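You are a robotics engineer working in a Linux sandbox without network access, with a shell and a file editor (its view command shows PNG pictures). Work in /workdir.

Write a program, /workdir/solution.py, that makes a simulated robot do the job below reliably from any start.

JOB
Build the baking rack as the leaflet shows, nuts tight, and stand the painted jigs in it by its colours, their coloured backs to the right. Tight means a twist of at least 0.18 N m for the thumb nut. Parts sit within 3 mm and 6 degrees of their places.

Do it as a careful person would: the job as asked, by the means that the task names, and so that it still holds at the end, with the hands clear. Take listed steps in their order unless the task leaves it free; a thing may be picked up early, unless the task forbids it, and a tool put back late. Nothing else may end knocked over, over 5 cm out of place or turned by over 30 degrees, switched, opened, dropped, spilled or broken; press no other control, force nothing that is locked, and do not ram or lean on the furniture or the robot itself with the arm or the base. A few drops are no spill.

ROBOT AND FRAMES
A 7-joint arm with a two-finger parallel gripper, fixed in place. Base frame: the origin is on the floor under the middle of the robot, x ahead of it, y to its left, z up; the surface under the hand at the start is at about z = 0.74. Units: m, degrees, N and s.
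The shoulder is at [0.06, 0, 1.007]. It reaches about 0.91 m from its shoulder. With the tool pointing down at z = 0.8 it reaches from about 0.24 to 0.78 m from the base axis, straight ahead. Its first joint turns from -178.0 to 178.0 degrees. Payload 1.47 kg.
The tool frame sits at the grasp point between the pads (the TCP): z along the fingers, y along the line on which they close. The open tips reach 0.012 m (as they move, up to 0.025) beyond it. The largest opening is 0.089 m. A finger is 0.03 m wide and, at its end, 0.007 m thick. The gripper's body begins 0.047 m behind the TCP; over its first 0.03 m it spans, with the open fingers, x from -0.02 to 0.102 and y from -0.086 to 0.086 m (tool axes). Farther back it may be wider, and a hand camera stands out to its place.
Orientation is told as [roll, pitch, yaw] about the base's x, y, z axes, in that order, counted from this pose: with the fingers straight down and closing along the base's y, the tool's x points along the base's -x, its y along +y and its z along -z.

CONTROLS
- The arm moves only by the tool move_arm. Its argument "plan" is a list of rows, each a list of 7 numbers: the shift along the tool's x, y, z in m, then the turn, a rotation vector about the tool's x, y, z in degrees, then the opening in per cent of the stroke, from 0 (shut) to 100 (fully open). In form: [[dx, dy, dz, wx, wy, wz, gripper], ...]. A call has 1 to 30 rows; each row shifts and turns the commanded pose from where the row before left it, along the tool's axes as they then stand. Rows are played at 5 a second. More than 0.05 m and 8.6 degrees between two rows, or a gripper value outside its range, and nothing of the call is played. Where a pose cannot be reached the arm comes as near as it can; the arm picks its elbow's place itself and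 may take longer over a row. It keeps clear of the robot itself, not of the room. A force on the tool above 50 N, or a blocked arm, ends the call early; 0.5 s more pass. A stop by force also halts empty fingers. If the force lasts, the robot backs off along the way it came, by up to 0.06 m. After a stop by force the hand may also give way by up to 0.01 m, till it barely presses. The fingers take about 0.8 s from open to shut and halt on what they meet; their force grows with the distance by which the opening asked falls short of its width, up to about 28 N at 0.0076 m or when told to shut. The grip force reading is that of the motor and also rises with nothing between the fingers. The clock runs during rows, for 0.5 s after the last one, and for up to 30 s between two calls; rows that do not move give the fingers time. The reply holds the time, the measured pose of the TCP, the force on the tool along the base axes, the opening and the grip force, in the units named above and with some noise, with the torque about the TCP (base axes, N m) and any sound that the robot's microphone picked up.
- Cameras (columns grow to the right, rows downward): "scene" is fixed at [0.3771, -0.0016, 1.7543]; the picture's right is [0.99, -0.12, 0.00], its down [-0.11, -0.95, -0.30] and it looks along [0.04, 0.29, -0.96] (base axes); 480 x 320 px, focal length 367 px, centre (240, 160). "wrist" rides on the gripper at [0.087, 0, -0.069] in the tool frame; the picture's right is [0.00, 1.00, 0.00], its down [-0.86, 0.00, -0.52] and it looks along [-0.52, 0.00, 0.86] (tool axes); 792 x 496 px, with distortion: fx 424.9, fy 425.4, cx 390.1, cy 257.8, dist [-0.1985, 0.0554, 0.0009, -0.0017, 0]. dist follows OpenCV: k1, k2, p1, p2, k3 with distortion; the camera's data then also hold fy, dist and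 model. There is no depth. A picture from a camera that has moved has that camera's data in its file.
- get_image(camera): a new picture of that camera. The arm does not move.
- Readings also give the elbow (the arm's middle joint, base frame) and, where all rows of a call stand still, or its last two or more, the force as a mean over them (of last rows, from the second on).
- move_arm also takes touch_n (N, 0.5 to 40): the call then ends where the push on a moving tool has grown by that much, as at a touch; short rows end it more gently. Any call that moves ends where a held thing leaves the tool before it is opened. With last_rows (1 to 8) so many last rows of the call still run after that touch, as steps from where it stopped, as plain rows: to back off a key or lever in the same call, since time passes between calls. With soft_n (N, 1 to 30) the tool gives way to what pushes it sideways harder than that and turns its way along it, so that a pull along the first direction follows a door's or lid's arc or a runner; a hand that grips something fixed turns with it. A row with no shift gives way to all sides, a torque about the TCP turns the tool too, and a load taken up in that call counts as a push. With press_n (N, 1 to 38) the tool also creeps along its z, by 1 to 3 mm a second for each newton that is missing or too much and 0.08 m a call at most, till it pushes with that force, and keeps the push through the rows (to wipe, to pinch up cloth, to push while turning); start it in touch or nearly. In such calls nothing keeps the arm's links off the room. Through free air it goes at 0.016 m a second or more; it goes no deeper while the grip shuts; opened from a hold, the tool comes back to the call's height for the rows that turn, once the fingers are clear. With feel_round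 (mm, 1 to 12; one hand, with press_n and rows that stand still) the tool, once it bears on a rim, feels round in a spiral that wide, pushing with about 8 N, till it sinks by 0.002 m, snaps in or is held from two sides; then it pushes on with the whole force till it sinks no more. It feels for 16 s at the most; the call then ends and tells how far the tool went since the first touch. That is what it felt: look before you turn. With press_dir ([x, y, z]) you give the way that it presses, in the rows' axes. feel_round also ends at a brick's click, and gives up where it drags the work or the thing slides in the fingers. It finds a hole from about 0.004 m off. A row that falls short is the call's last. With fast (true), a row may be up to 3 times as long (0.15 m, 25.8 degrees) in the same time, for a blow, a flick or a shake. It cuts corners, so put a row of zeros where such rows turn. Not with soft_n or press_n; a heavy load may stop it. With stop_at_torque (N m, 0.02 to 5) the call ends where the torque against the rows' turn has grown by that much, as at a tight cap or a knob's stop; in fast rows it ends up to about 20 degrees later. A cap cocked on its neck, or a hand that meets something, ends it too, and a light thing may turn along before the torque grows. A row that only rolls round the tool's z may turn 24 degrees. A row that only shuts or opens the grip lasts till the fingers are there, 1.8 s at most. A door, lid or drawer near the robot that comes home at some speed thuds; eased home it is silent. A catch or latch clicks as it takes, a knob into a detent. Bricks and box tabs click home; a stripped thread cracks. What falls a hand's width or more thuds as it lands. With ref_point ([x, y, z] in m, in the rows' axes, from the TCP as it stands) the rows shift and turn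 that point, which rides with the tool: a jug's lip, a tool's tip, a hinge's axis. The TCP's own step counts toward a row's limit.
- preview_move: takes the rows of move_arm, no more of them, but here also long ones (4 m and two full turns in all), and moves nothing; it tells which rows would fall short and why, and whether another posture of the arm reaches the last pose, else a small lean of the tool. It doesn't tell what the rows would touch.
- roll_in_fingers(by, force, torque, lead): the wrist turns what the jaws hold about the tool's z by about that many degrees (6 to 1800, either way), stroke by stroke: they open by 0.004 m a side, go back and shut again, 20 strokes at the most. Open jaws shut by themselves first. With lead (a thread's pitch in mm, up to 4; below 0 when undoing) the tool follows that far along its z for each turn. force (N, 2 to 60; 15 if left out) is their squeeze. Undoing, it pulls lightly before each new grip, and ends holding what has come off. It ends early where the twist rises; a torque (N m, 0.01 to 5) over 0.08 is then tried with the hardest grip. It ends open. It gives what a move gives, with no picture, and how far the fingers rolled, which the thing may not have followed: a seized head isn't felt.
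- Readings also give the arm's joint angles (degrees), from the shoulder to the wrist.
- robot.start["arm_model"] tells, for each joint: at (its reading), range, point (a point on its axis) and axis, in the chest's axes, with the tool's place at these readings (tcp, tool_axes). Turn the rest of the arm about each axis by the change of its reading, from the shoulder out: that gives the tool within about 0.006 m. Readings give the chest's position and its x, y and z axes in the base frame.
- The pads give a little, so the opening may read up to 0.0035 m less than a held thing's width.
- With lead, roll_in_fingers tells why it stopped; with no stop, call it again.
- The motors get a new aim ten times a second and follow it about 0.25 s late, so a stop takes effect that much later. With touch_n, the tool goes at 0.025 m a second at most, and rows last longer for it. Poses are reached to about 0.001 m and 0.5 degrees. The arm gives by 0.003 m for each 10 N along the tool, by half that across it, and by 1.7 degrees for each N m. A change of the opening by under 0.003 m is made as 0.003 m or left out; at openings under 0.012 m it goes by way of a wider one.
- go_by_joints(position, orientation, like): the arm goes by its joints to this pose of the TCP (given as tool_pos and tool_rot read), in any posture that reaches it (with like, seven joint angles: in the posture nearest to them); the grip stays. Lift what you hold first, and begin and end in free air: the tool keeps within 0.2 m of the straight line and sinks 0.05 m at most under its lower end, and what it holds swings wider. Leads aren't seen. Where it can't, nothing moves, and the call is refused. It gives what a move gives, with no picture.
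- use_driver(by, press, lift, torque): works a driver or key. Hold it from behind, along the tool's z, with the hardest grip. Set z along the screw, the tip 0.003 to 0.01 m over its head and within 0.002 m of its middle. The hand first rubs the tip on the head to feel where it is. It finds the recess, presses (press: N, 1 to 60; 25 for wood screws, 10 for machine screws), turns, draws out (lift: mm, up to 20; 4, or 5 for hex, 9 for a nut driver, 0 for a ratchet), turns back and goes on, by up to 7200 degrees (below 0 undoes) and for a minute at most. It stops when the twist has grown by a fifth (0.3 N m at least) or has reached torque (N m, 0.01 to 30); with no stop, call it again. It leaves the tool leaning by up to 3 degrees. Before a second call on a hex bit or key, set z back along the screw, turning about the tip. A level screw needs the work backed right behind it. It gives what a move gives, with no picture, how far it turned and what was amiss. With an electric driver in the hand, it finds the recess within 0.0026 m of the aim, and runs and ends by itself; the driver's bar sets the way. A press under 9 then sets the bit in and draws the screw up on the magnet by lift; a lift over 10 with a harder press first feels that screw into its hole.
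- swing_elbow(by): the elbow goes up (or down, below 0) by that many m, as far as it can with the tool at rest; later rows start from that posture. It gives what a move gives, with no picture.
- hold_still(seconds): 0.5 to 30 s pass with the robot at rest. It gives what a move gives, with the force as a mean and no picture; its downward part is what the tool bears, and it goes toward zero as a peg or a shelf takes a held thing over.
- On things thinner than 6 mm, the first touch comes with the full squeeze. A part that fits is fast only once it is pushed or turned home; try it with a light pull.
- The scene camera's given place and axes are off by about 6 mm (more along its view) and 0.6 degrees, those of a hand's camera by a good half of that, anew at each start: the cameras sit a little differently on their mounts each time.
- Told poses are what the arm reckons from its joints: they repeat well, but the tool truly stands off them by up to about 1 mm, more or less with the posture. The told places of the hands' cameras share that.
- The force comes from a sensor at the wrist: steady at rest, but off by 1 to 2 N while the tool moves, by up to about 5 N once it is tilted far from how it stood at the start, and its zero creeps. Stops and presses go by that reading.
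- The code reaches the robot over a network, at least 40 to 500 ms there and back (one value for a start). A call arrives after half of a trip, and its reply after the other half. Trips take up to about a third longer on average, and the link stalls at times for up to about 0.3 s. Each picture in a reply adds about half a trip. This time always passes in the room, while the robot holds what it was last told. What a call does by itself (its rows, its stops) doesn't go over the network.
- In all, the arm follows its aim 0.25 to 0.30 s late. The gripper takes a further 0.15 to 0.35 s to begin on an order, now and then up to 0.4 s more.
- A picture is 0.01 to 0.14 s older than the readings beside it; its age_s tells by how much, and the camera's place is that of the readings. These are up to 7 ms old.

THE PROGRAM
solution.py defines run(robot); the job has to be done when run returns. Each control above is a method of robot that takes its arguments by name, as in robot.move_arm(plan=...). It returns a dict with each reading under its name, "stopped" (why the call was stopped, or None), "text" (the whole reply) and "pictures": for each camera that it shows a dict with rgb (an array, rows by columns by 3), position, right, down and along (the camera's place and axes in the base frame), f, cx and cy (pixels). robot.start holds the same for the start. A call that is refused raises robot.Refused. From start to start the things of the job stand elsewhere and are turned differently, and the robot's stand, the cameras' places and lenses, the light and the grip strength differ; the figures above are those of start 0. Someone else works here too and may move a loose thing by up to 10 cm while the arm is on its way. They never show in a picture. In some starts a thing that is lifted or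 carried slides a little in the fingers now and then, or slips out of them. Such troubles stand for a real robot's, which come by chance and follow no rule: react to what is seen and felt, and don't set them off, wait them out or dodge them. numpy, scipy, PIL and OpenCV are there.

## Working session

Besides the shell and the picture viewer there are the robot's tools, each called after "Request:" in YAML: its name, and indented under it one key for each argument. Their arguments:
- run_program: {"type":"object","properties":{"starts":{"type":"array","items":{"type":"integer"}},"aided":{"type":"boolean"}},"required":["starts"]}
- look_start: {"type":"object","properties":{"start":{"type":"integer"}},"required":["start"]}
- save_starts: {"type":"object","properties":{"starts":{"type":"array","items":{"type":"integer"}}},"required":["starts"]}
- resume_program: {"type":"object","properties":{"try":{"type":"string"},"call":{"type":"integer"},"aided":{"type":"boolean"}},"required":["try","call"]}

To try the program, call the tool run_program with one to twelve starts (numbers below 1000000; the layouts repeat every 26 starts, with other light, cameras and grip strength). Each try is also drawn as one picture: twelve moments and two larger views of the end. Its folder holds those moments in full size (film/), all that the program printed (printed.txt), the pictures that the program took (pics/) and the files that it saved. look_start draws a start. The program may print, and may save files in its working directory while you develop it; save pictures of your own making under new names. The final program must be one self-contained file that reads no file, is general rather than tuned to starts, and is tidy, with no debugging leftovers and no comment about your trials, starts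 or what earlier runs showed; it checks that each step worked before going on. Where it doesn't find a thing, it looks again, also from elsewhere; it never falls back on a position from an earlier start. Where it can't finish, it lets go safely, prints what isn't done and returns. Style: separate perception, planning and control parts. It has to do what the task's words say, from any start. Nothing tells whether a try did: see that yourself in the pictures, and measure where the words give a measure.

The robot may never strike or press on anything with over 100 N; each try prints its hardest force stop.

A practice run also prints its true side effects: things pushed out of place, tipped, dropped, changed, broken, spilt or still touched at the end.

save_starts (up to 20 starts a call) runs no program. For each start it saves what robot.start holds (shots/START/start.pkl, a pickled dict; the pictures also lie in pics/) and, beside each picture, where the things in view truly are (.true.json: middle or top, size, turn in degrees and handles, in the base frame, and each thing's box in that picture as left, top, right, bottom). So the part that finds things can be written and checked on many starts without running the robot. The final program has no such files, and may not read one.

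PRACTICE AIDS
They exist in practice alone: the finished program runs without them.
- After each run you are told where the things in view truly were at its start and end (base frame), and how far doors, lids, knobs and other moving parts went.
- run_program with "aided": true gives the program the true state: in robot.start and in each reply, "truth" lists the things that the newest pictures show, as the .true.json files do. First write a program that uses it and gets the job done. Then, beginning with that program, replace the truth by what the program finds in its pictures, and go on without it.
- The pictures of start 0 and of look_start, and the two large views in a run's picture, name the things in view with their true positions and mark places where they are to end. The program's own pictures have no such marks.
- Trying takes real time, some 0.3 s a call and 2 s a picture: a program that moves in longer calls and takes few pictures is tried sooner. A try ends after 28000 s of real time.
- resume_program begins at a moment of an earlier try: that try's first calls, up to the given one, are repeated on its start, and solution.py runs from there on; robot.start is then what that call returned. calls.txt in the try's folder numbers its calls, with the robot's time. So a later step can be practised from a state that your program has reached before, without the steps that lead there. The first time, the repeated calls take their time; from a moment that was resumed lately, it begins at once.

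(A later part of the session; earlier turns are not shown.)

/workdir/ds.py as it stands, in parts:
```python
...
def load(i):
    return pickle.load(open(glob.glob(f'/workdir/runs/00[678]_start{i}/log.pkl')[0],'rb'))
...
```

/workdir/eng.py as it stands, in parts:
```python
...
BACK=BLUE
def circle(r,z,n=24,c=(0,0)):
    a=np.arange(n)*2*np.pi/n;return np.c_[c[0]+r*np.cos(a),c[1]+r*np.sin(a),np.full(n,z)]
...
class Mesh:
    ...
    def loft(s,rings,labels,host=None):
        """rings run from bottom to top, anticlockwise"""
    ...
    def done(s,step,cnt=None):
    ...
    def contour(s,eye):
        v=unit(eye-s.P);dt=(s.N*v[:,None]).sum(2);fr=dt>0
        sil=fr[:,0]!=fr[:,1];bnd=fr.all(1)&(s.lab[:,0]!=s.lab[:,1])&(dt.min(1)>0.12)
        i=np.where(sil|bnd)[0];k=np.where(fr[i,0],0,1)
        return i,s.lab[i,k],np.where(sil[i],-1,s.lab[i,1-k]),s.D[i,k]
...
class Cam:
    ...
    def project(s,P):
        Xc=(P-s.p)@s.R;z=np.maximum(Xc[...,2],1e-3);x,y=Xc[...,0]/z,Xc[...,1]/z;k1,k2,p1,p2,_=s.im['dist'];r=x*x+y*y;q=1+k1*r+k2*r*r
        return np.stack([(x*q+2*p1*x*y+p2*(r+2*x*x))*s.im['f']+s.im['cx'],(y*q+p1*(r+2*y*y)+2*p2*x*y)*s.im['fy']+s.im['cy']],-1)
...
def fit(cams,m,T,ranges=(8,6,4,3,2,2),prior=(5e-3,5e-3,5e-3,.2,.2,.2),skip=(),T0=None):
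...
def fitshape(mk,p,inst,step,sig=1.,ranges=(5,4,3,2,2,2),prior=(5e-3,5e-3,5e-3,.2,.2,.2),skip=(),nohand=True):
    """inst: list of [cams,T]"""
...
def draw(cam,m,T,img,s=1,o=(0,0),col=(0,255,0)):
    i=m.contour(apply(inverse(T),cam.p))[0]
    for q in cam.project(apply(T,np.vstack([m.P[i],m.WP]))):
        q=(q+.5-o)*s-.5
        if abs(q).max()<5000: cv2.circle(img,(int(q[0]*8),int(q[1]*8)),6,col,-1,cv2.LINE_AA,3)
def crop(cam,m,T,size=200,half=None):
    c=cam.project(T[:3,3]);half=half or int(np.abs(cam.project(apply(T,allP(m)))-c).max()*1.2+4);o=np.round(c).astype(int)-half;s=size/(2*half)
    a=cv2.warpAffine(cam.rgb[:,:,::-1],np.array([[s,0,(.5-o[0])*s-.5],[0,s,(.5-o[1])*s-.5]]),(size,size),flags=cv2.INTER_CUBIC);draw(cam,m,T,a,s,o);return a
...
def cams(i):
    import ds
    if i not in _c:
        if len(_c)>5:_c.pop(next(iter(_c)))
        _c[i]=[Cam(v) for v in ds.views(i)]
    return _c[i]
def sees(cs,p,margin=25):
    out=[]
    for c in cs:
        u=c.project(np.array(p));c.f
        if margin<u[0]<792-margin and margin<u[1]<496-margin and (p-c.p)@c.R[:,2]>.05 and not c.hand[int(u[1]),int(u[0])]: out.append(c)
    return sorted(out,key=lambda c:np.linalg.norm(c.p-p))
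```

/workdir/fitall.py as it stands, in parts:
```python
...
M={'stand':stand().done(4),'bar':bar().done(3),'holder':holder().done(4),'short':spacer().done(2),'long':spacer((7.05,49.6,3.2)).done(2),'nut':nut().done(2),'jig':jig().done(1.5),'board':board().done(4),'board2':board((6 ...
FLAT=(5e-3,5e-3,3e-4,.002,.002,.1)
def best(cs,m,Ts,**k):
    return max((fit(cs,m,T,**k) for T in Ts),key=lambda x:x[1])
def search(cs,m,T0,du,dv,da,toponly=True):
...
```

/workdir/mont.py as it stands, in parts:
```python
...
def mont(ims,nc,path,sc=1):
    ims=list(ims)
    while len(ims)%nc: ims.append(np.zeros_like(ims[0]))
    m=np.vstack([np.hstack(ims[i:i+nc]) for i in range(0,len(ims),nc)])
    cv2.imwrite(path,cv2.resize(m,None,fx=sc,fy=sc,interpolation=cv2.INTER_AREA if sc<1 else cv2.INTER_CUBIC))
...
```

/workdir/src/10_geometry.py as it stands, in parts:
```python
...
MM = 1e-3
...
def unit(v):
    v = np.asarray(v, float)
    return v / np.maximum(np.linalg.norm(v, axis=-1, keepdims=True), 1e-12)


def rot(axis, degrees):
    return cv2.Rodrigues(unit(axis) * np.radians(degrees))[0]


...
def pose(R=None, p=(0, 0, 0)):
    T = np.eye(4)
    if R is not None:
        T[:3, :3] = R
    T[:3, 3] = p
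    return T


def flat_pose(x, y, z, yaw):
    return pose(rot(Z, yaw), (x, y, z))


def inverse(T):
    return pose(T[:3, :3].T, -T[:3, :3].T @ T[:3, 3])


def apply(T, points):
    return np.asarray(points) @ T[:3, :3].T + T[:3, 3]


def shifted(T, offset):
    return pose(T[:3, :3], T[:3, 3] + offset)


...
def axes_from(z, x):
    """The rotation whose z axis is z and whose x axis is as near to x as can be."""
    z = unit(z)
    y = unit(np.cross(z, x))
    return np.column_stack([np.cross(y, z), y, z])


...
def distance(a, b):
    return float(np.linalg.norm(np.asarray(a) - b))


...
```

View /workdir/v/a.png

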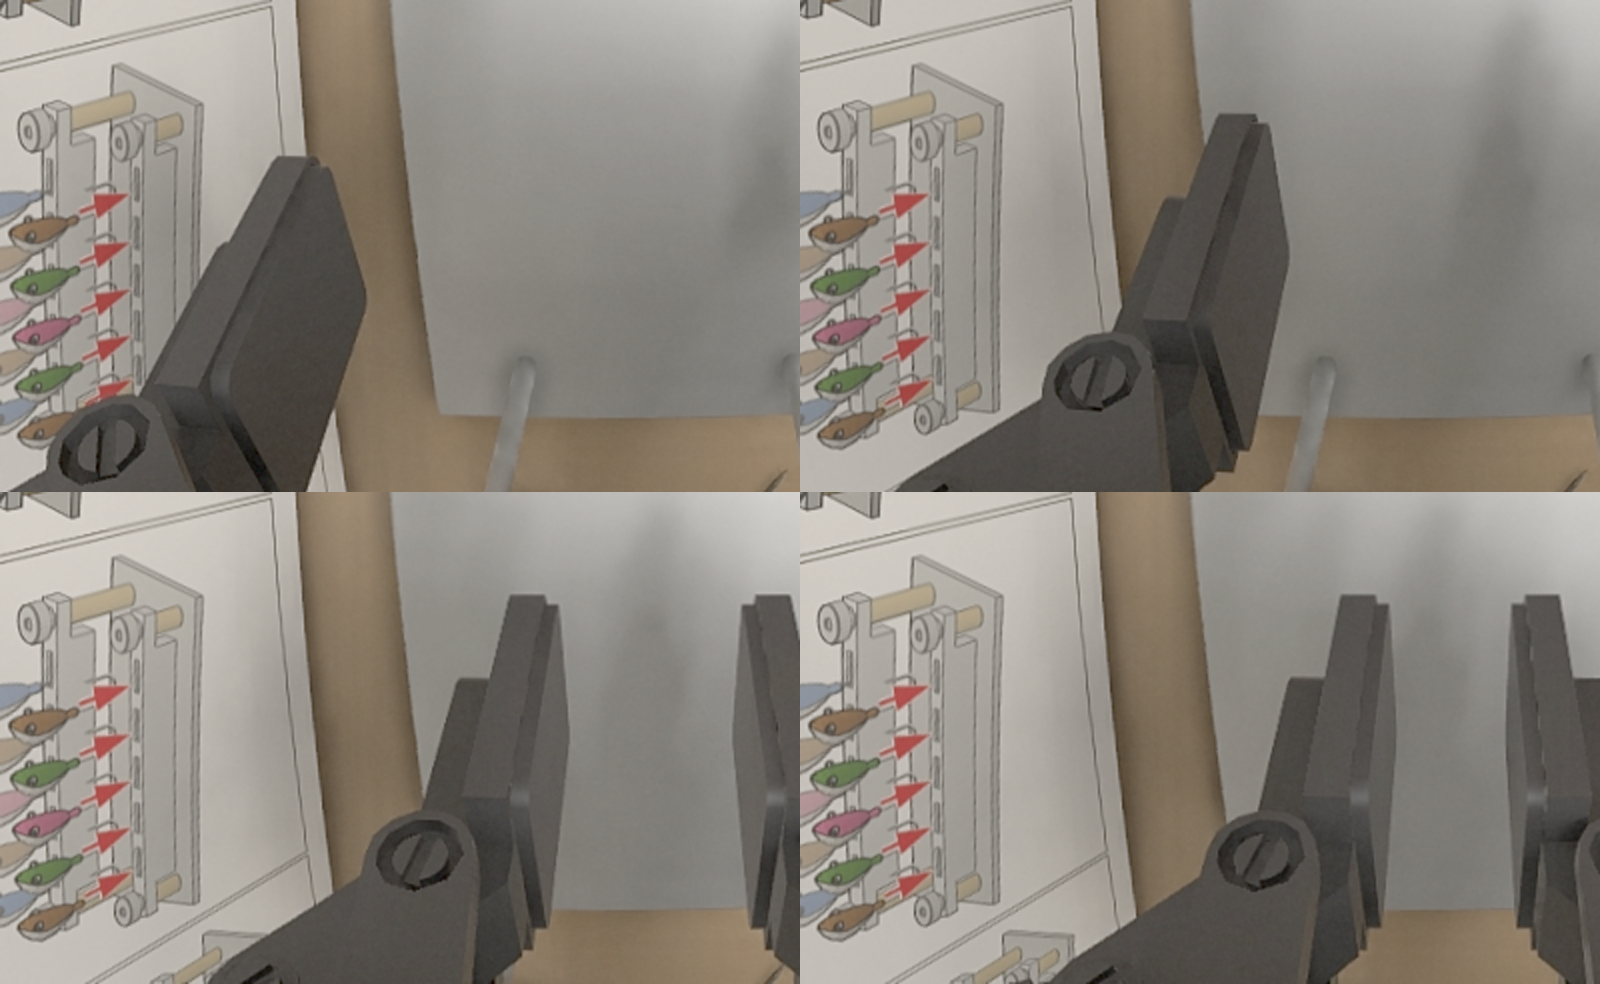

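```bash
cd /workdir; cat >> eng.py <<'E'
def tip_z(w): return np.interp(w,[0,.02,.03,.04,.053,.07,.0888],[.025,.0252,.0247,.0237,.0217,.018,.012])
def fingers(p=(14,.8,0,15,0,7),w=.0888):
    hp,dp,y0,hx,dt,y1=p;t=tip_z(w)*1e3;m=Mesh()
    for sg in(1,-1):
        def ring(h,d,y): return np.array([[h,y,t-36],[-h,y,t-36],[-h,y,t-d],[h,y,t-d]])*[sg,sg,1]+[0,sg*w*500,0]
        mid=lambda y:np.tile([0,sg*(y+w*500),t-18],(4,1))
        m.loft([mid(y0),ring(hp,dp,y0),ring(hx,dt,2),ring(hx,dt,y1),mid(y1)],[FINGER]*4)
    return m
_rays={}
def rays(cam):
    if not _rays:
        im=cam.im;K=np.array([[im['f'],0,im['cx']],[0,im['fy'],im['cy']],[0,0,1]]);u,v=np.meshgrid(np.arange(792.),np.arange(496.))
        r=cv2.undistortPointsIter(np.stack([u,v],-1).reshape(-1,1,2),K,np.array(im['dist']),None,None,(3,50,1e-9)).reshape(496,792,2);_rays[0]=np.dstack([r,np.ones((496,792))]).astype('f4')
    return _rays[0]
def render(cam,m,T,lab,dep,ids=None,id=0,back=BLUE):
    ray=rays(cam);F=(apply(T,np.array(m.F))-cam.p)@cam.R;N=np.cross(F[:,2]-F[:,0],F[:,3]-F[:,1]);d=(N*F.mean(1)).sum(1)
    t=np.linspace(0,1,12)[:-1,None,None,None];E=(F*(1-t)+np.roll(F,-1,1)*t).transpose(1,0,2,3).reshape(len(F),-1,3)
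    uv=cam.project(E@cam.R.T+cam.p);out=(E[...,2]<.01)|(np.linalg.norm(E[...,:2],axis=2)>1.6*E[...,2]);big=np.ptp(F,axis=1).max(1)>.1
    C=np.cross(F,np.roll(F,-1,1)).astype('f4')
    for k in np.where((d<0)&(big|~out.all(1)))[0]:
        if out[k].any() and big[k]: x0,y0,x1,y1=0,0,792,496
        else:
            q=uv[k][~out[k]];x0,y0=np.maximum(np.floor(q.min(0)-1).astype(int),0);x1,y1=np.minimum(np.ceil(q.max(0)+2).astype(int),(792,496))
        if x1<=x0 or y1<=y0: continue
        r=ray[y0:y1,x0:x1];s=r@np.vstack([C[k],N[k]]).T.astype('f4');z=d[k]/np.minimum(s[...,4],-1e-20)
        ok=(s[...,:4]<=1e-12).all(2)&(z<dep[y0:y1,x0:x1])&(s[...,4]<0)
        dep[y0:y1,x0:x1][ok]=z[ok];lab[y0:y1,x0:x1][ok]=back if m.L[k]==BACK else m.L[k]
        if ids is not None: ids[y0:y1,x0:x1][ok]=id
    for w in m.wires:
        w=np.array(w)*MM;P=apply(T,np.vstack([np.linspace(a,b,14) for a,b in zip(w,w[1:])]));Xc=(P-cam.p)@cam.R
        for (u,v),(x,y,z) in zip(cam.project(P),Xc):
            if z<.03 or np.hypot(x,y)>1.6*z or not(4<u<787 and 4<v<491): continue
            r=max(.8,.0007*425/z);x0,y0=int(u)-3,int(v)-3;yy,xx=np.mgrid[y0:y0+8,x0:x0+8];ok=((xx-u)**2+(yy-v)**2<r*r)&(z-.0007<dep[y0:y0+8,x0:x0+8])
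            dep[y0:y0+8,x0:x0+8][ok]=z-.0007;lab[y0:y0+8,x0:x0+8][ok]=WIRE
            if ids is not None: ids[y0:y0+8,x0:x0+8][ok]=id
E
cat > t.py <<'E'
from eng import *
import ds,mont,copy
I=[]
for i in range(26):
    cs=[]
    for c in cams(i)[:8]:
        c=copy.copy(c);c.f;Ti=inverse(c.tool);c.R=Ti[:3,:3]@c.R;c.p=apply(Ti,c.p);cs.append(c)
    I.append([cs[::3],np.eye(4)])
def mk(p):
    m=fingers(p);m.E=[e for e in m.E if max(e[0][2],e[1][2])>0];return m
p=fitshape(mk,(14,.8,0,15,0,7),I,1,prior=(4e-4,)*3+(1e-4,)*3,nohand=False,ranges=(6,5,4,3,2,2))
D=np.array([T[:3,3]*1e3 for _,T in I]);print(D.mean(0).round(2),D.std(0).round(2),abs(D).max(0).round(2))
m=mk(p).done(1);ims=[]
for k in (0,5,15):
    c=I[k][0][0];a=cv2.resize((255*(c.rgb[300:496,130:650,::-1]/255)**.5).astype('u1'),None,fx=2.5,fy=2.5,interpolation=cv2.INTER_CUBIC);draw(c,m,I[k][1],a,2.5,(130,300));ims.append(a)
mont.mont(ims[:2],1,'v/a.png')
E
python t.py
```

```text
median |res| 0.51 p [14.29, 1.49, 0.06, 14.74, 1.05, 7.87]
[-0.01  0.04 -0.01] [0.22 0.27 0.25] [0.36 0.6  0.69]
```

View /workdir/v/a.png

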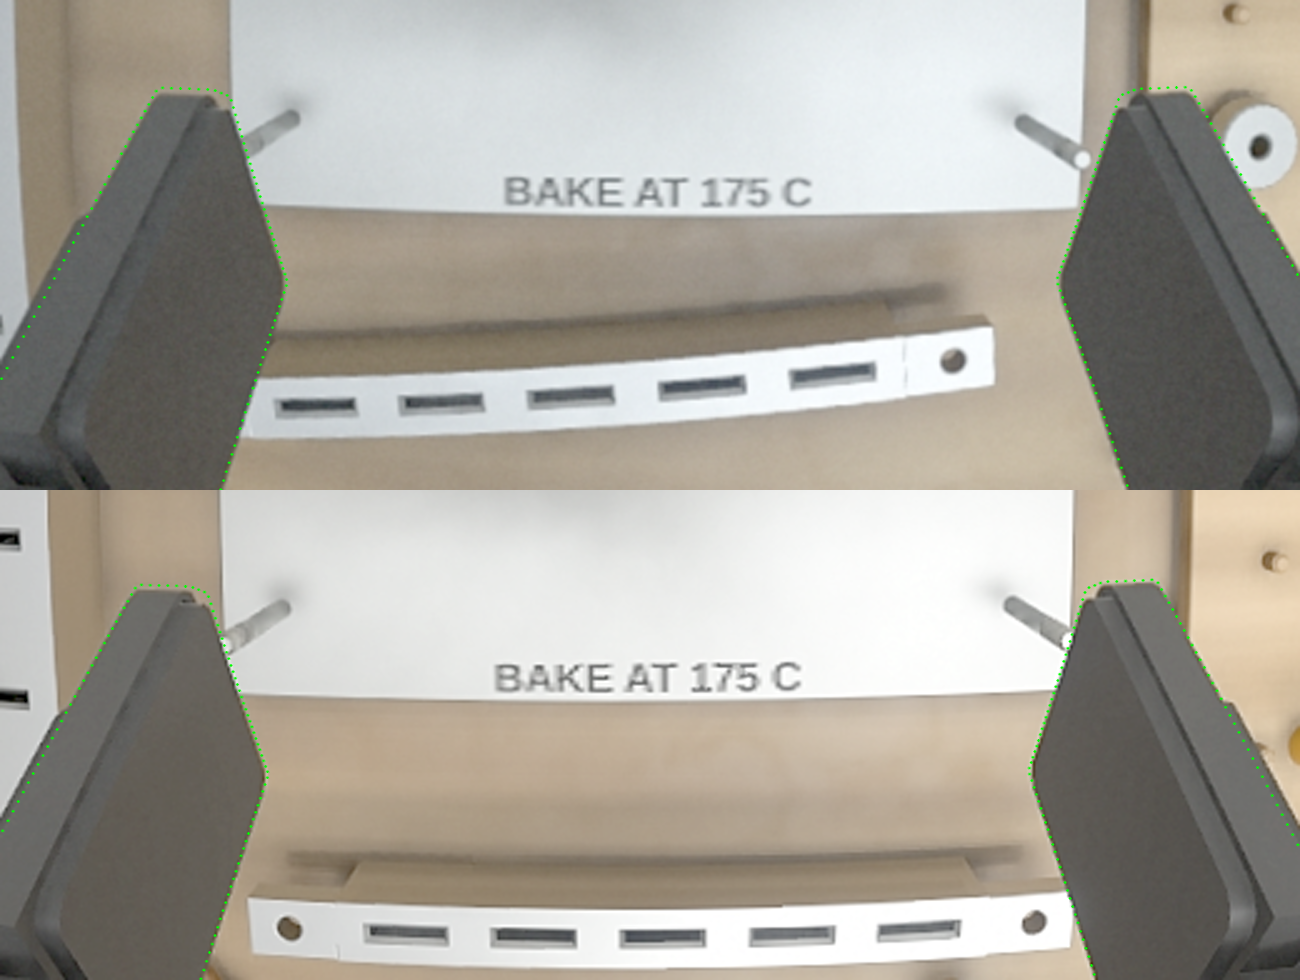

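```bash
cd /workdir; cat > fitrest.py <<'E'
from fitall import *
from scipy import ndimage as ni
COL={'blue':BLUE,'bronze':BRONZE,'pink':PINK,'green':GREEN}
def mesh(k): return M['jig'] if k in COL else M[k]
def tableframe(out):
    return [T for k,T,_ in out if k=='leaflet'][0]@flat_pose(.014,-.1243,0,0)
def sphere(n):
    k=np.arange(n)+.5;z=1-2*k/n;a=k*2.39996;return np.c_[np.sqrt(1-z*z)*np.cos(a),np.sqrt(1-z*z)*np.sin(a),z]
def scene(c,out,skip=()):
    lab=np.full((496,792),TABLE,'u1');dep=np.full((496,792),9,'f4');ids=np.full((496,792),255,'u1')
    for n,(k,T,_) in enumerate(out):
        if k not in skip: render(c,mesh(k),T,lab,dep,ids,n,COL.get(k,BLUE))
    return lab,dep,ids
def rest(i,out):
    cs=cams(i);F=tableframe(out)
    u,v,z=np.meshgrid(np.arange(-.33,.35,.003),np.arange(-.255,.2,.003),[.008,.014,.022,.036,.065,.075],indexing='ij');P=apply(F,np.stack([u,v,z],-1).reshape(-1,3))
    yes=np.zeros(len(P));no=np.zeros(len(P))
    for c in cs[:12]:
        lab,dep,ids=scene(c,out);a=np.log(cv2.GaussianBlur(c.rgb.astype('f4'),(0,0),1.2)+8);rb=a[...,0]-a[...,2];c.f
        wood=np.median(rb[(lab==TABLE)&(rb>.3)&~c.hand]);grey=rb<.5*wood
        known=cv2.dilate((~np.isin(lab,(TABLE,BOARD))).astype('u1'),np.ones((5,5)))>0
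        q=c.project(P).round().astype(int);Xc=(P-c.p)@c.R;ok=(q>=0).all(1)&(q<(792,496)).all(1)&(np.linalg.norm(Xc[:,:2],axis=1)<1.5*Xc[:,2]);q[~ok]=0;x,y=q.T
        ok&=~c.hand[y,x]&(Xc[:,2]<dep[y,x]);yes+=ok&grey[y,x]&~known[y,x];no+=ok&~grey[y,x]
    S=ni.uniform_filter(((yes-1.5*no).clip(0)/(yes+no+1.5)).reshape(u.shape),(4,4,1));new=[]
    for _ in range(6):
        k=np.unravel_index(S.argmax(),S.shape);s=S[k]
        if s<.12: break
        p=P.reshape(*u.shape,3)[k];S[np.hypot(u-u[k],v-v[k])<.021]=0;vs=sees(cs,p)[:6]
        Ts=[pose(np.diag([1,s_,s_]),[*p[:2],z0]) for z0 in(.7475,.7595) for s_ in(1,-1)]+[pose(axes_from(d,X+Y*.1),[*p[:2],z0]) for d in sphere(40) for z0 in(.753,)]
        R=[fit(vs[:4],M['nut'],T,ranges=(8,5,3)) for T in Ts];R.sort(key=lambda r:-r[1])
        T,sc=best(vs,M['nut'],[r[0] for r in R[:5]],ranges=(4,3,2,2));new.append(['nut',T,sc,p,s])
    return new
if __name__=='__main__':
    A=pickle.load(open('fit1.pkl','rb'));o=A[5];cs=cams(5);F=o[-4][1]@flat_pose(.224,.05,0,0)
    o[-3]=['leaflet',*fit(cs,M['leaflet'],F@flat_pose(-.014,.1243,0,0),prior=FLAT,ranges=(6,5,3,2))]
    o[-2]=['board',*fit(cs,M['board'],search(cs[:10],M['board'],F@flat_pose(.2,-.05,0,0),.04,.05,6),prior=FLAT,ranges=(5,4,3,2))];o[-1]=['board2',*fit(cs,M['board2'],F@flat_pose(.41,-.06,0,0),prior=FLAT)];print([x[2] for x in o[-3:]])
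    pickle.dump(A,open('fit1.pkl','wb'));N={}
    for i in A:
        N[i]=rest(i,A[i]);print(i,[(int(s*100),int(sc*100),int(T[2,3]*1e3),int(np.degrees(np.arccos(T[2,2])))) for _,T,sc,p,s in N[i]],flush=True)
    pickle.dump(N,open('rest.pkl','wb'))
E
time OMP_NUM_THREADS=1 python fitrest.py | sed 's/np.float64//g'
```

```text
[np.float32(0.11080742), np.float32(0.33593467), np.float32(0.24253164)]
100 [(80, 13, 749, 141), (78, 18, 751, 66), (77, 8, 754, 55), (76, 11, 748, 173), (74, 33, 754, 33), (74, 8, 751, 46)]
1 [(79, 30, 748, 66), (76, 37, 751, 69), (76, 40, 751, 69), (72, 20, 751, 144), (72, 20, 753, 63), (72, 30, 750, 66)]
2 [(77, 44, 750, 90), (76, 27, 754, 72), (76, 24, 753, 107), (75, 19, 757, 72), (72, 20, 753, 106), (72, 8, 750, 144)]
3 [(79, 30, 752, 133), (76, 20, 754, 108), (76, 22, 754, 107), (74, 15, 756, 68), (73, 16, 755, 104), (72, 35, 752, 104)]
4 [(80, 25, 751, 65), (80, 31, 751, 65), (79, 19, 750, 66), (78, 23, 752, 66), (77, 32, 751, 65), (76, 21, 755, 60)]
5 [(83, 29, 751, 118), (82, 37, 750, 68), (81, 29, 752, 68), (80, 35, 752, 68), (80, 29, 759, 176), (80, 24, 753, 49)]
6 [(80, 5, 751, 49), (80, 25, 751, 60), (80, 4, 759, 178), (80, 20, 751, 69), (80, 20, 749, 67), (77, 22, 752, 67)]
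7 [(82, 22, 753, 104), (80, 32, 753, 106), (80, 19, 754, 106), (80, 26, 752, 104), (80, 18, 750, 57), (80, 19, 752, 57)]
8 [(80, 29, 752, 107), (79, 25, 754, 108), (78, 26, 754, 71), (77, 31, 749, 41), (76, 36, 750, 71), (76, 24, 753, 107)]
9 [(81, 17, 757, 107), (79, 21, 754, 108), (79, 19, 753, 107), (76, 21, 746, 136), (76, 18, 755, 106), (76, 29, 753, 107)]
10 [(77, 37, 752, 111), (76, 13, 751, 106), (76, 9, 750, 89), (76, 10, 751, 75), (76, 15, 750, 107), (73, 11, 752, 76)]
11 [(82, 24, 751, 65), (76, 17, 751, 109), (76, 39, 753, 111), (76, 22, 751, 109), (76, 18, 749, 102), (75, 18, 751, 109)]
12 [(80, 21, 753, 103), (77, 21, 751, 59), (77, 78, 747, 2), (76, 20, 755, 107), (76, 12, 754, 63), (76, 21, 754, 104)]
13 [(80, 12, 751, 63), (78, 33, 749, 47), (78, 31, 751, 48), (77, 16, 753, 107), (77, 25, 753, 108), (76, 13, 754, 58)]
14 [(84, 45, 751, 92), (77, 54, 759, 8), (77, 53, 753, 124), (77, 20, 753, 108), (76, 29, 750, 72), (76, 28, 750, 72)]
15 [(80, 32, 750, 67), (79, 16, 753, 107), (76, 9, 752, 132), (76, 26, 753, 108), (76, 25, 754, 108), (76, 22, 754, 108)]
16 [(80, 25, 749, 65), (80, 26, 750, 67), (80, 28, 749, 66), (80, 23, 748, 63), (79, 22, 749, 65), (76, 21, 748, 64)]
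17 [(80, 18, 751, 82), (79, 29, 751, 59), (78, 23, 752, 73), (76, 20, 752, 102), (76, 22, 751, 104), (75, 21, 753, 105)]
18 [(83, 15, 751, 71), (82, 38, 753, 110), (80, 22, 750, 74), (78, 23, 750, 73), (77, 15, 755, 46), (76, 12, 750, 147)]
19 [(77, 42, 753, 108), (76, 36, 750, 113), (76, 13, 751, 76), (76, 11, 751, 74), (75, 26, 754, 111), (72, 27, 750, 108)]
20 [(80, 23, 748, 68), (80, 21, 754, 110), (80, 18, 755, 111), (77, 14, 750, 66), (76, 21, 753, 111), (76, 19, 750, 65)]
21 [(80, 32, 749, 20), (80, 36, 751, 106), (78, 19, 755, 107), (76, 21, 753, 98), (76, 31, 753, 108), (76, 31, 753, 107)]
22 [(82, 32, 750, 69), (76, 25, 753, 80), (76, 12, 749, 128), (76, 13, 753, 111), (76, 10, 751, 110), (76, 11, 751, 122)]
23 [(80, 19, 749, 65), (77, 21, 749, 64), (76, 36, 751, 71), (76, 25, 754, 108), (76, 16, 756, 64), (76, 18, 755, 107)]
24 [(78, 24, 753, 107), (76, 15, 753, 112), (76, 26, 753, 107), (76, 28, 749, 70), (76, 32, 750, 71), (76, 17, 757, 107)]
25 [(80, 16, 749, 60), (80, 29, 751, 31), (79, 24, 753, 46), (77, 13, 752, 76), (76, 20, 751, 69), (76, 18, 749, 60)]
real	4m38.584s
user	4m37.660s
sys	0m1.888s
```

```bash
cd /workdir; cat > vis.py <<'E'
import numpy as np
PAL=np.zeros((256,3),'u1')
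PAL[:23]=[(60,60,60),(60,90,130),(110,170,220),(230,230,230),(170,150,150),(200,170,100),(255,220,200),(120,60,120),(0,0,0),(0,255,255),(0,140,220),(0,210,255),(150,150,0),(255,255,0),(255,255,255),(0,255,200),(0,0,255),(255,60,0),(20,70,170),(200,80,255),(0,200,0),(30,30,30),(90,110,90)]
PAL[255]=(128,0,64)
E
cat > t.py <<'E'
from fitrest import *
from vis import PAL
import time
A=pickle.load(open('fit1.pkl','rb'));N=pickle.load(open('rest.pkl','rb'));ims=[]
for i,k in((5,0),(9,3)):
    c=cams(i)[k];t=time.time();lab,dep,ids=scene(c,A[i]);print(time.time()-t);a=c.rgb[:,:,::-1].copy()
    for n in N[i]: cv2.circle(a,tuple(c.project(n[3]).astype(int)),6,(0,0,255),2)
    ims+=[a,PAL[lab]//2+a//2]
mont.mont(ims,2,'v/a.png')
E
python t.py
```

```text
0.41747093200683594
0.41382312774658203
```

View /workdir/v/a.png

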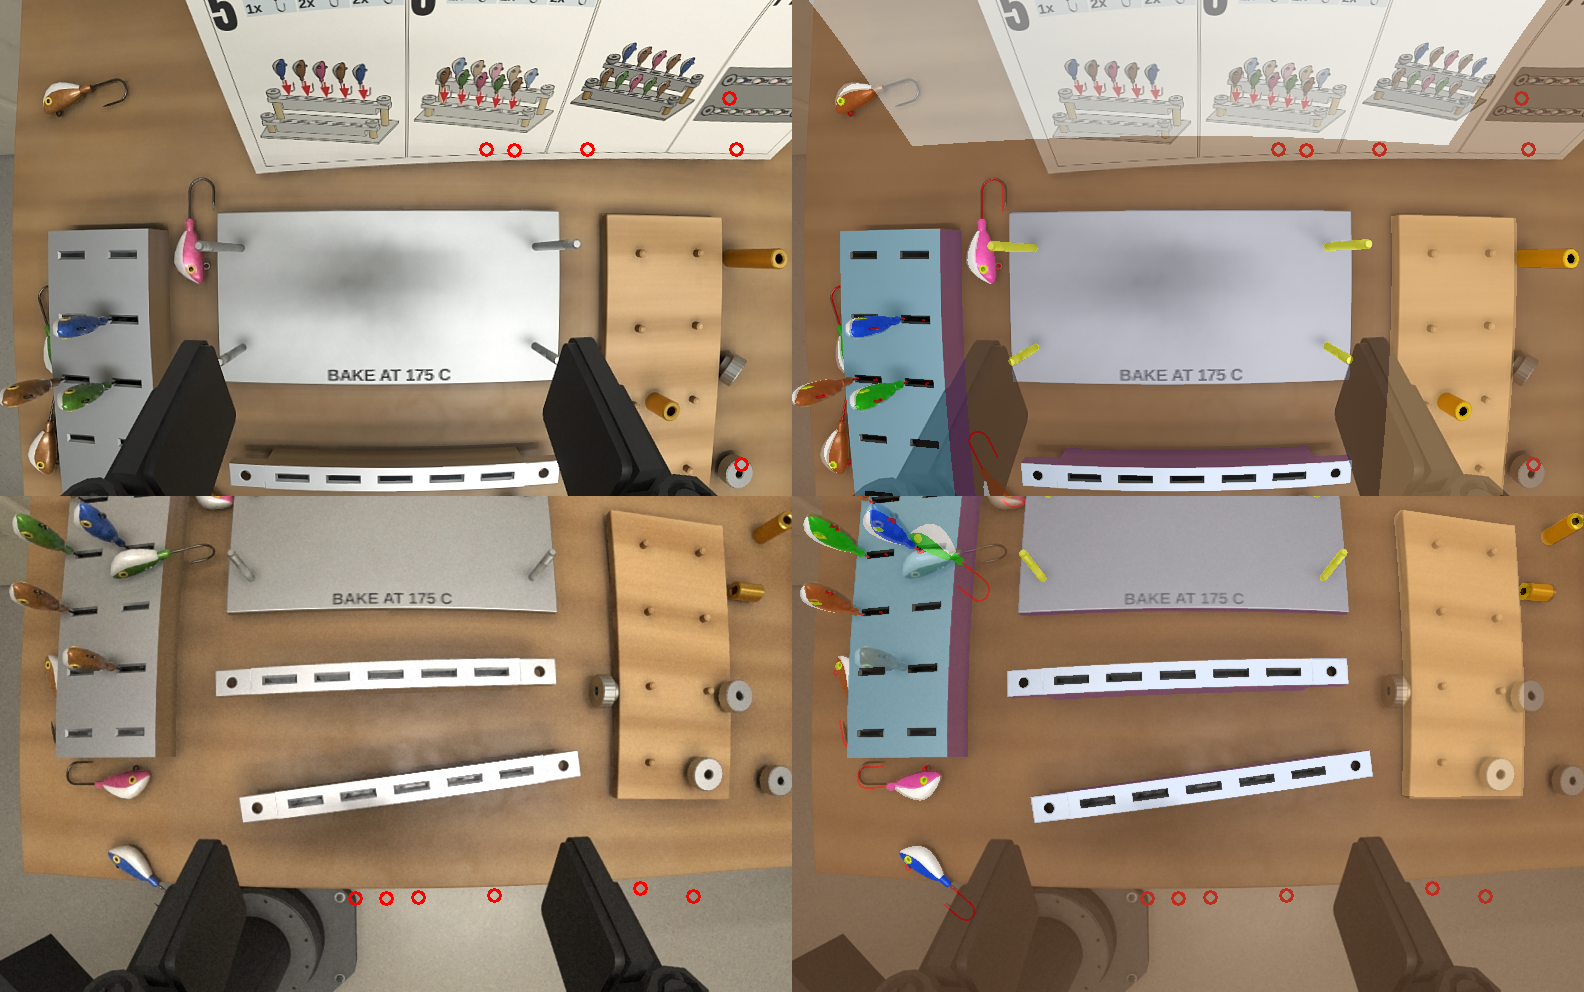

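```bash
cd /workdir; python - <<'E'
s=open('fitrest.py').read()
s=s.replace("known=cv2.dilate((~np.isin(lab,(TABLE,BOARD))).astype('u1'),np.ones((5,5)))>0","g=ground(c,F);known=cv2.dilate((~np.isin(lab,(TABLE,BOARD))|(g[...,0]<-.322)|(g[...,1]<-.248)|(g[...,1]>.27)).astype('u1'),np.ones((5,5)))>0")
s=s.replace("def rest(i,out):","def ground(c,F,z=0):\n    Fi=inverse(F);r=rays(c)@(Fi[:3,:3]@c.R).T.astype('f4');o=apply(Fi,c.p);return o+r*((z-o[2])/np.minimum(r[...,2:],-1e-3))\ndef rest(i,out):")
s=s.replace("F=o[-4][1]@flat_pose(.224,.05,0,0)","L=search(cs[:10],M['leaflet'],o[0][1]@flat_pose(.07,.1,0,0),.05,.05,4,False);F=L@flat_pose(.014,-.1243,0,0)")
a=s.index("    o[-2]=['board'");b=s.index("    pickle.dump(A,open('fit1")
s=s[:a]+"    o[-2]=['board',*fit(cs,M['board'],search(cs[:10],M['board'],o[0][1]@flat_pose(.21,-.06,0,0),.02,.04,3),prior=FLAT,ranges=(5,4,3,2))];o[-1]=['board2',*fit(cs,M['board2'],F@flat_pose(.41,-.06,0,0),prior=FLAT)];print([x[2] for x in o[-3:]])\n"+s[b:]
s=s.replace("    for i in A:\n        N[i]=rest(i,A[i]);print","    import multiprocessing as mp\n    for i,r in zip(A,mp.Pool(2).starmap(rest,A.items(),1)):\n        N[i]=r;print")
open('fitrest.py','w').write(s)
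E
time OMP_NUM_THREADS=1 OPENBLAS_NUM_THREADS=1 timeout 500 python fitrest.py | sed 's/np.float64//g'
```

```text
[np.float32(0.9696888), np.float32(0.34165248), np.float32(0.048071414)]
100 [(74, 33, 754, 33), (72, 26, 752, 43), (69, 30, 754, 27), (57, 28, 752, 53), (52, 22, 754, 93), (42, 31, 750, 47)]
1 [(72, 34, 747, 4), (64, 51, 753, 155), (63, 33, 753, 106), (63, 38, 753, 34), (40, 21, 752, 82), (33, 19, 756, 88)]
2 [(77, 44, 750, 90), (69, 67, 758, 6), (64, 39, 753, 29), (63, 28, 751, 110), (41, 16, 750, 98), (35, 28, 752, 90)]
3 [(79, 30, 752, 133), (71, 26, 753, 60), (69, 50, 753, 54), (63, 32, 754, 78), (43, 37, 752, 140), (40, 26, 752, 127)]
4 [(65, 33, 754, 27), (64, 24, 753, 30), (62, 26, 752, 73), (50, 33, 754, 25), (40, 24, 751, 79), (27, 27, 753, 90)]
5 [(83, 35, 750, 98), (75, 55, 751, 47), (68, 15, 751, 93), (65, 71, 759, 2), (64, 35, 753, 97), (63, 29, 753, 26)]
6 [(74, 33, 754, 82), (72, 75, 747, 7), (72, 24, 752, 98), (62, 34, 754, 26), (40, 18, 753, 127), (40, 23, 752, 88)]
7 [(73, 27, 754, 79), (72, 37, 750, 113), (72, 34, 754, 32), (72, 49, 749, 11), (59, 27, 752, 118), (37, 31, 746, 4)]
8 [(77, 31, 749, 41), (75, 27, 752, 82), (66, 42, 749, 20), (63, 42, 752, 111), (52, 51, 753, 125), (46, 23, 754, 83)]
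9 [(74, 38, 755, 39), (73, 30, 752, 86), (70, 47, 753, 98), (62, 31, 754, 35), (58, 49, 749, 78), (45, 28, 754, 100)]
10 [(77, 37, 752, 111), (72, 27, 753, 82), (68, 34, 748, 176), (66, 28, 753, 43), (57, 24, 752, 84), (56, 21, 752, 63)]
11 [(82, 24, 751, 65), (72, 36, 751, 52), (71, 54, 758, 6), (69, 30, 752, 41), (63, 23, 752, 97), (50, 25, 753, 121)]
12 [(77, 78, 747, 2), (75, 41, 752, 157), (71, 31, 753, 46), (69, 42, 755, 23), (49, 23, 754, 95), (40, 22, 759, 1)]
13 [(78, 33, 749, 47), (78, 31, 751, 48), (72, 74, 747, 3), (63, 33, 755, 35), (52, 27, 754, 99), (48, 20, 753, 98)]
14 [(84, 45, 751, 92), (77, 54, 759, 8), (75, 36, 752, 97), (73, 53, 753, 124), (40, 14, 747, 5), (30, 21, 753, 84)]
15 [(80, 32, 750, 67), (72, 42, 749, 30), (67, 27, 753, 39), (65, 26, 754, 28), (40, 28, 753, 94), (30, 25, 752, 78)]
16 [(72, 30, 754, 36), (70, 21, 754, 86), (69, 36, 755, 29), (52, 27, 752, 78), (51, 40, 752, 83), (44, 22, 752, 122)]
17 [(79, 29, 751, 59), (74, 23, 750, 74), (65, 24, 754, 77), (64, 28, 753, 31), (32, 7, 762, 0), (30, 26, 753, 85)]
18 [(82, 38, 753, 110), (74, 36, 752, 116), (73, 25, 753, 62), (69, 24, 755, 72), (45, 15, 747, 6), (30, 16, 747, 8)]
19 [(77, 42, 753, 108), (64, 25, 752, 71), (64, 26, 753, 34), (60, 20, 751, 82), (57, 53, 758, 7), (45, 32, 752, 104)]
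20 [(73, 26, 753, 61), (66, 36, 754, 46), (65, 27, 752, 39), (58, 30, 751, 86), (40, 40, 752, 87), (38, 24, 752, 45)]
21 [(80, 32, 749, 20), (72, 29, 753, 69), (72, 37, 748, 18), (61, 39, 754, 33), (30, 35, 754, 67), (25, 35, 749, 101)]
22 [(82, 32, 750, 69), (76, 25, 753, 80), (76, 33, 750, 49), (76, 33, 755, 151), (71, 22, 754, 80), (57, 6, 760, 177)]
23 [(75, 32, 752, 65), (62, 74, 752, 88), (59, 27, 754, 40), (46, 40, 752, 113), (46, 25, 753, 109), (37, 0, 747, 0)]
24 [(69, 30, 754, 31), (67, 27, 752, 150), (62, 45, 755, 21), (62, 38, 753, 95), (30, 25, 755, 78), (25, 21, 752, 102)]
25 [(79, 24, 753, 46), (75, 51, 753, 99), (74, 33, 751, 93), (73, 32, 752, 55), (49, 32, 754, 120), (40, 3, 752, 140)]
real	2m42.633s
user	5m13.175s
sys	0m2.873s
```

```bash
cd /workdir; cat > fitrest2.py <<'E'
from fitrest import *
def grads(c):
    if not hasattr(c,'g'):
        f=cv2.GaussianBlur(c.f,(0,0),1.);c.g=[cv2.Sobel(f,5,1,0)/8,cv2.Sobel(f,5,0,1)/8];c.l=f.mean(2);c.l=cv2.GaussianBlur(c.l,(0,0),2.5)-c.l
    return c.g
def gsearch(vs,m,T,D):
    sc=np.zeros(len(D));n=0
    for c in vs:
        i=m.contour(apply(inverse(T),c.p))[0][::2];P=apply(T,m.P[i]);uv=c.project(P);t=unit(c.project(P+m.T[i]@T[:3,:3].T*1e-4)-uv)
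        q=(uv[None]+(c.project(T[:3,3]+D)-c.project(T[:3,3]))[:,None]).astype('f4');gx,gy=[cv2.remap(g,q[...,0],q[...,1],1) for g in grads(c)]
        sc+=np.minimum(np.linalg.norm(gx*-t[:,1:]+gy*t[:,:1],axis=2),.12).sum(1);n+=len(i)
        if len(m.WP):
            q=(c.project(apply(T,m.WP))[None]+(c.project(T[:3,3]+D)-c.project(T[:3,3]))[:,None]).astype('f4');sc+=cv2.remap(c.l,q[...,0],q[...,1],1).clip(0,.12).sum(1)*.5
    k=sc.argmax();return shifted(T,D[k]),sc[k]/max(n,1)
def grid(r,s,zs=(0,)): return np.array([(x,y,z) for x in np.arange(-r,r+1e-5,s) for y in np.arange(-r,r+1e-5,s) for z in zs])
def nutfit(cs,p):
    vs=sees(cs,p)[:7];m=M['nut']
    R=[gsearch(vs,m,pose(np.diag([1,s_,s_]),[*p[:2],z0]),grid(.012,.001)) for z0 in(.7475,.7595) for s_ in(1,-1)]
    T,sc=best(vs,m,[r[0] for r in R],ranges=(3,2,2),prior=(2e-3,2e-3,4e-4,.004,.004,.1))
    if sc<.7:
        R=[gsearch(vs[:5],m,pose(axes_from(d,X+Y*.1),[*p[:2],.753]),grid(.0105,.0015,(-.004,-.002,0,.002,.005,.008,.011))) for d in sphere(120)];R.sort(key=lambda r:-r[1])
        T2,s2=best(vs,m,[r[0] for r in R[:8]],ranges=(3,3,2,2,2))
        if s2>sc+.05: T,sc=T2,s2
    return ['nut',T,sc]
def jigfind(cs,out,ps):
    m=M['jig'];H=[T for k,T,_ in out if k=='holder'][0];J=[T for k,T,_ in out if k in COL];res=[]
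    for x in(-.022,.022):
        for y in range(-2,3):
            T=H@pose(rot(Y,-7),(x-.009,y*.046,.044))
            if min(distance(T[:3,3],j[:3,3]) for j in J)>.015: res.append(fit(sees(cs,T[:3,3])[:7],m,T,ranges=(3,2,2),prior=(1e-3,1e-3,5e-4,.03,.03,.03)))
    for p in ps:
        vs=sees(cs,p)[:6]
        if len(vs)<2: continue
        R=[]
        for z in(.7455,.7755):
          for s in(90,-90):
            for a in range(0,360,8):
                Q=rot(Z,a)@rot(X,s);R.append(gsearch(vs[:4],m,pose(Q,np.r_[p[:2],z]-Q@[-.01,0,.022]),grid(.0105,.0015)))
        R.sort(key=lambda r:-r[1]);res.append(best(vs,m,[r[0] for r in R[:4]],ranges=(4,3,2,2),prior=(2e-3,2e-3,1e-3,.1,.1,.1)))
    res=[r for r in res if min(distance(r[0][:3,3],j[:3,3]) for j in J)>.006]
    return ['bronze',*max(res,key=lambda r:r[1])]
def go(i,out,N):
    cs=cams(i);F=tableframe(out);U=[apply(inverse(F),n[3]) for n in N]
    nuts=[nutfit(cs,n[3]) for n,u in zip(N,U) if n[4]>.45];nuts.sort(key=lambda n:-n[2]);keep=[]
    for n in nuts:
        if all(distance(n[1][:3,3],k[1][:3,3])>.012 for k in keep): keep.append(n)
    keep=keep[:4]
    if sum(k in COL for k,_,_ in out)<10: keep.append(jigfind(cs,out,[n[3] for n in N if all(distance(n[3][:2],k[1][:2,3])>.02 for k in keep)]))
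    print(i,[(k[0],int(sc*100),int(T[2,3]*1e3),int(np.degrees(np.arccos(T[2,2])))) for k,T,sc in keep],flush=True);return keep
if __name__=='__main__':
    import multiprocessing as mp
    A=pickle.load(open('fit1.pkl','rb'));N=pickle.load(open('rest.pkl','rb'))
    for i,r in zip(A,mp.Pool(2).starmap(go,[(i,A[i],N[i]) for i in A],1)): A[i]+=r
    pickle.dump(A,open('fit2.pkl','wb'))
E
sed -i 's/if len(_c)>5:/if len(_c)>1:/' eng.py
time OMP_NUM_THREADS=1 OPENBLAS_NUM_THREADS=1 timeout 570 python fitrest2.py | sed 's/np.float64//g'
```

```text
1 [('n', 78, 759, 0), ('n', 72, 747, 0), ('n', 70, 759, 0), ('n', 65, 748, 24), ('b', 57, 783, 6)]
100 [('n', 71, 747, 0), ('n', 70, 759, 0), ('n', 68, 759, 0), ('n', 28, 749, 73), ('b', 42, 784, 6)]
2 [('n', 71, 758, 2), ('n', 70, 747, 0), ('n', 70, 747, 0), ('n', 66, 759, 0), ('b', 54, 784, 6)]
3 [('n', 72, 747, 0), ('n', 70, 751, 56), ('n', 68, 759, 0), ('n', 64, 748, 21), ('b', 72, 745, 89)]
4 [('n', 68, 758, 2), ('n', 66, 759, 0), ('n', 62, 750, 51), ('n', 61, 759, 0)]
5 [('n', 76, 747, 0), ('n', 76, 750, 49), ('n', 70, 759, 0), ('n', 66, 749, 44)]
6 [('n', 75, 747, 8), ('n', 74, 747, 0), ('n', 70, 746, 4), ('n', 67, 759, 0), ('b', 61, 745, 88)]
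8 [('n', 76, 759, 0), ('n', 74, 747, 0), ('n', 73, 747, 0), ('n', 70, 747, 0), ('b', 45, 784, 6)]
7 [('n', 76, 747, 0), ('n', 75, 747, 0), ('n', 69, 759, 0), ('n', 66, 759, 0), ('b', 51, 745, 89)]
9 [('n', 76, 749, 4), ('n', 70, 760, 3), ('n', 66, 761, 6), ('n', 56, 753, 94), ('b', 49, 784, 7)]
10 [('n', 76, 747, 0), ('n', 75, 747, 3), ('n', 65, 759, 0), ('n', 63, 747, 0)]
12 [('n', 78, 747, 0), ('n', 73, 759, 0), ('n', 67, 759, 0), ('n', 51, 753, 88)]
11 [('n', 76, 747, 0), ('n', 73, 747, 3), ('n', 71, 747, 3), ('n', 63, 759, 0), ('b', 48, 745, 88)]
13 [('n', 74, 747, 0), ('n', 70, 759, 0), ('n', 68, 747, 0), ('n', 65, 747, 0)]
14 [('n', 74, 747, 0), ('n', 69, 759, 0), ('n', 66, 747, 0), ('n', 64, 752, 94)]
16 [('n', 73, 747, 0), ('n', 66, 759, 0), ('n', 66, 759, 0), ('n', 28, 747, 179)]
15 [('n', 58, 747, 7), ('n', 57, 759, 0), ('n', 57, 759, 0), ('n', 55, 747, 0), ('b', 39, 784, 7)]
17 [('n', 72, 747, 0), ('n', 69, 759, 0), ('n', 69, 759, 0), ('n', 66, 747, 0), ('b', 38, 784, 6)]
18 [('n', 71, 747, 0), ('n', 68, 759, 0), ('n', 66, 747, 0), ('n', 65, 759, 0)]
19 [('n', 69, 747, 0), ('n', 67, 759, 0), ('n', 59, 759, 0), ('n', 38, 748, 70)]
21 [('n', 78, 747, 0), ('n', 75, 747, 0), ('n', 74, 747, 0), ('n', 72, 759, 0)]
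20 [('n', 71, 759, 2), ('n', 68, 759, 0), ('n', 66, 747, 0), ('n', 60, 759, 0), ('b', 41, 784, 7)]
23 [('n', 72, 752, 91), ('n', 71, 747, 0), ('n', 65, 759, 0), ('n', 61, 751, 53), ('b', 65, 745, 89)]
22 [('n', 75, 747, 4), ('n', 67, 747, 0), ('n', 66, 747, 0), ('n', 55, 753, 59), ('b', 50, 784, 7)]
24 [('n', 74, 747, 0), ('n', 70, 760, 7), ('n', 68, 759, 0), ('n', 64, 750, 46), ('b', 37, 784, 6)]
25 [('n', 72, 747, 0), ('n', 71, 747, 0), ('n', 67, 759, 0), ('n', 38, 752, 153), ('b', 43, 784, 7)]
real	4m29.921s
user	8m51.868s
sys	0m1.650s
```

```bash
cd /workdir; cat > t.py <<'E'
from fitrest2 import *
A=pickle.load(open('fit2.pkl','rb'));ims=[]
for i in A:
    for n,(k,T,sc) in enumerate(A[i]):
        tl=np.degrees(np.arccos(T[2,2]))
        if (k=='nut' and (tl>12 or sc<.5)) or (k in COL and (sc<.36 or 10<tl<86)) or (k in('short','long') and (tl>3 or sc<.4)):
            c=sees(cams(i),T[:3,3])[0];a=crop(c,mesh(k),T,160);cv2.putText(a,f'{i}:{n} {int(sc*100)}',(2,14),0,.5,(0,0,255),2);ims.append(a)
mont.mont(ims,10,'v/a.png')
E
python t.py
```

```text
(no output)
```

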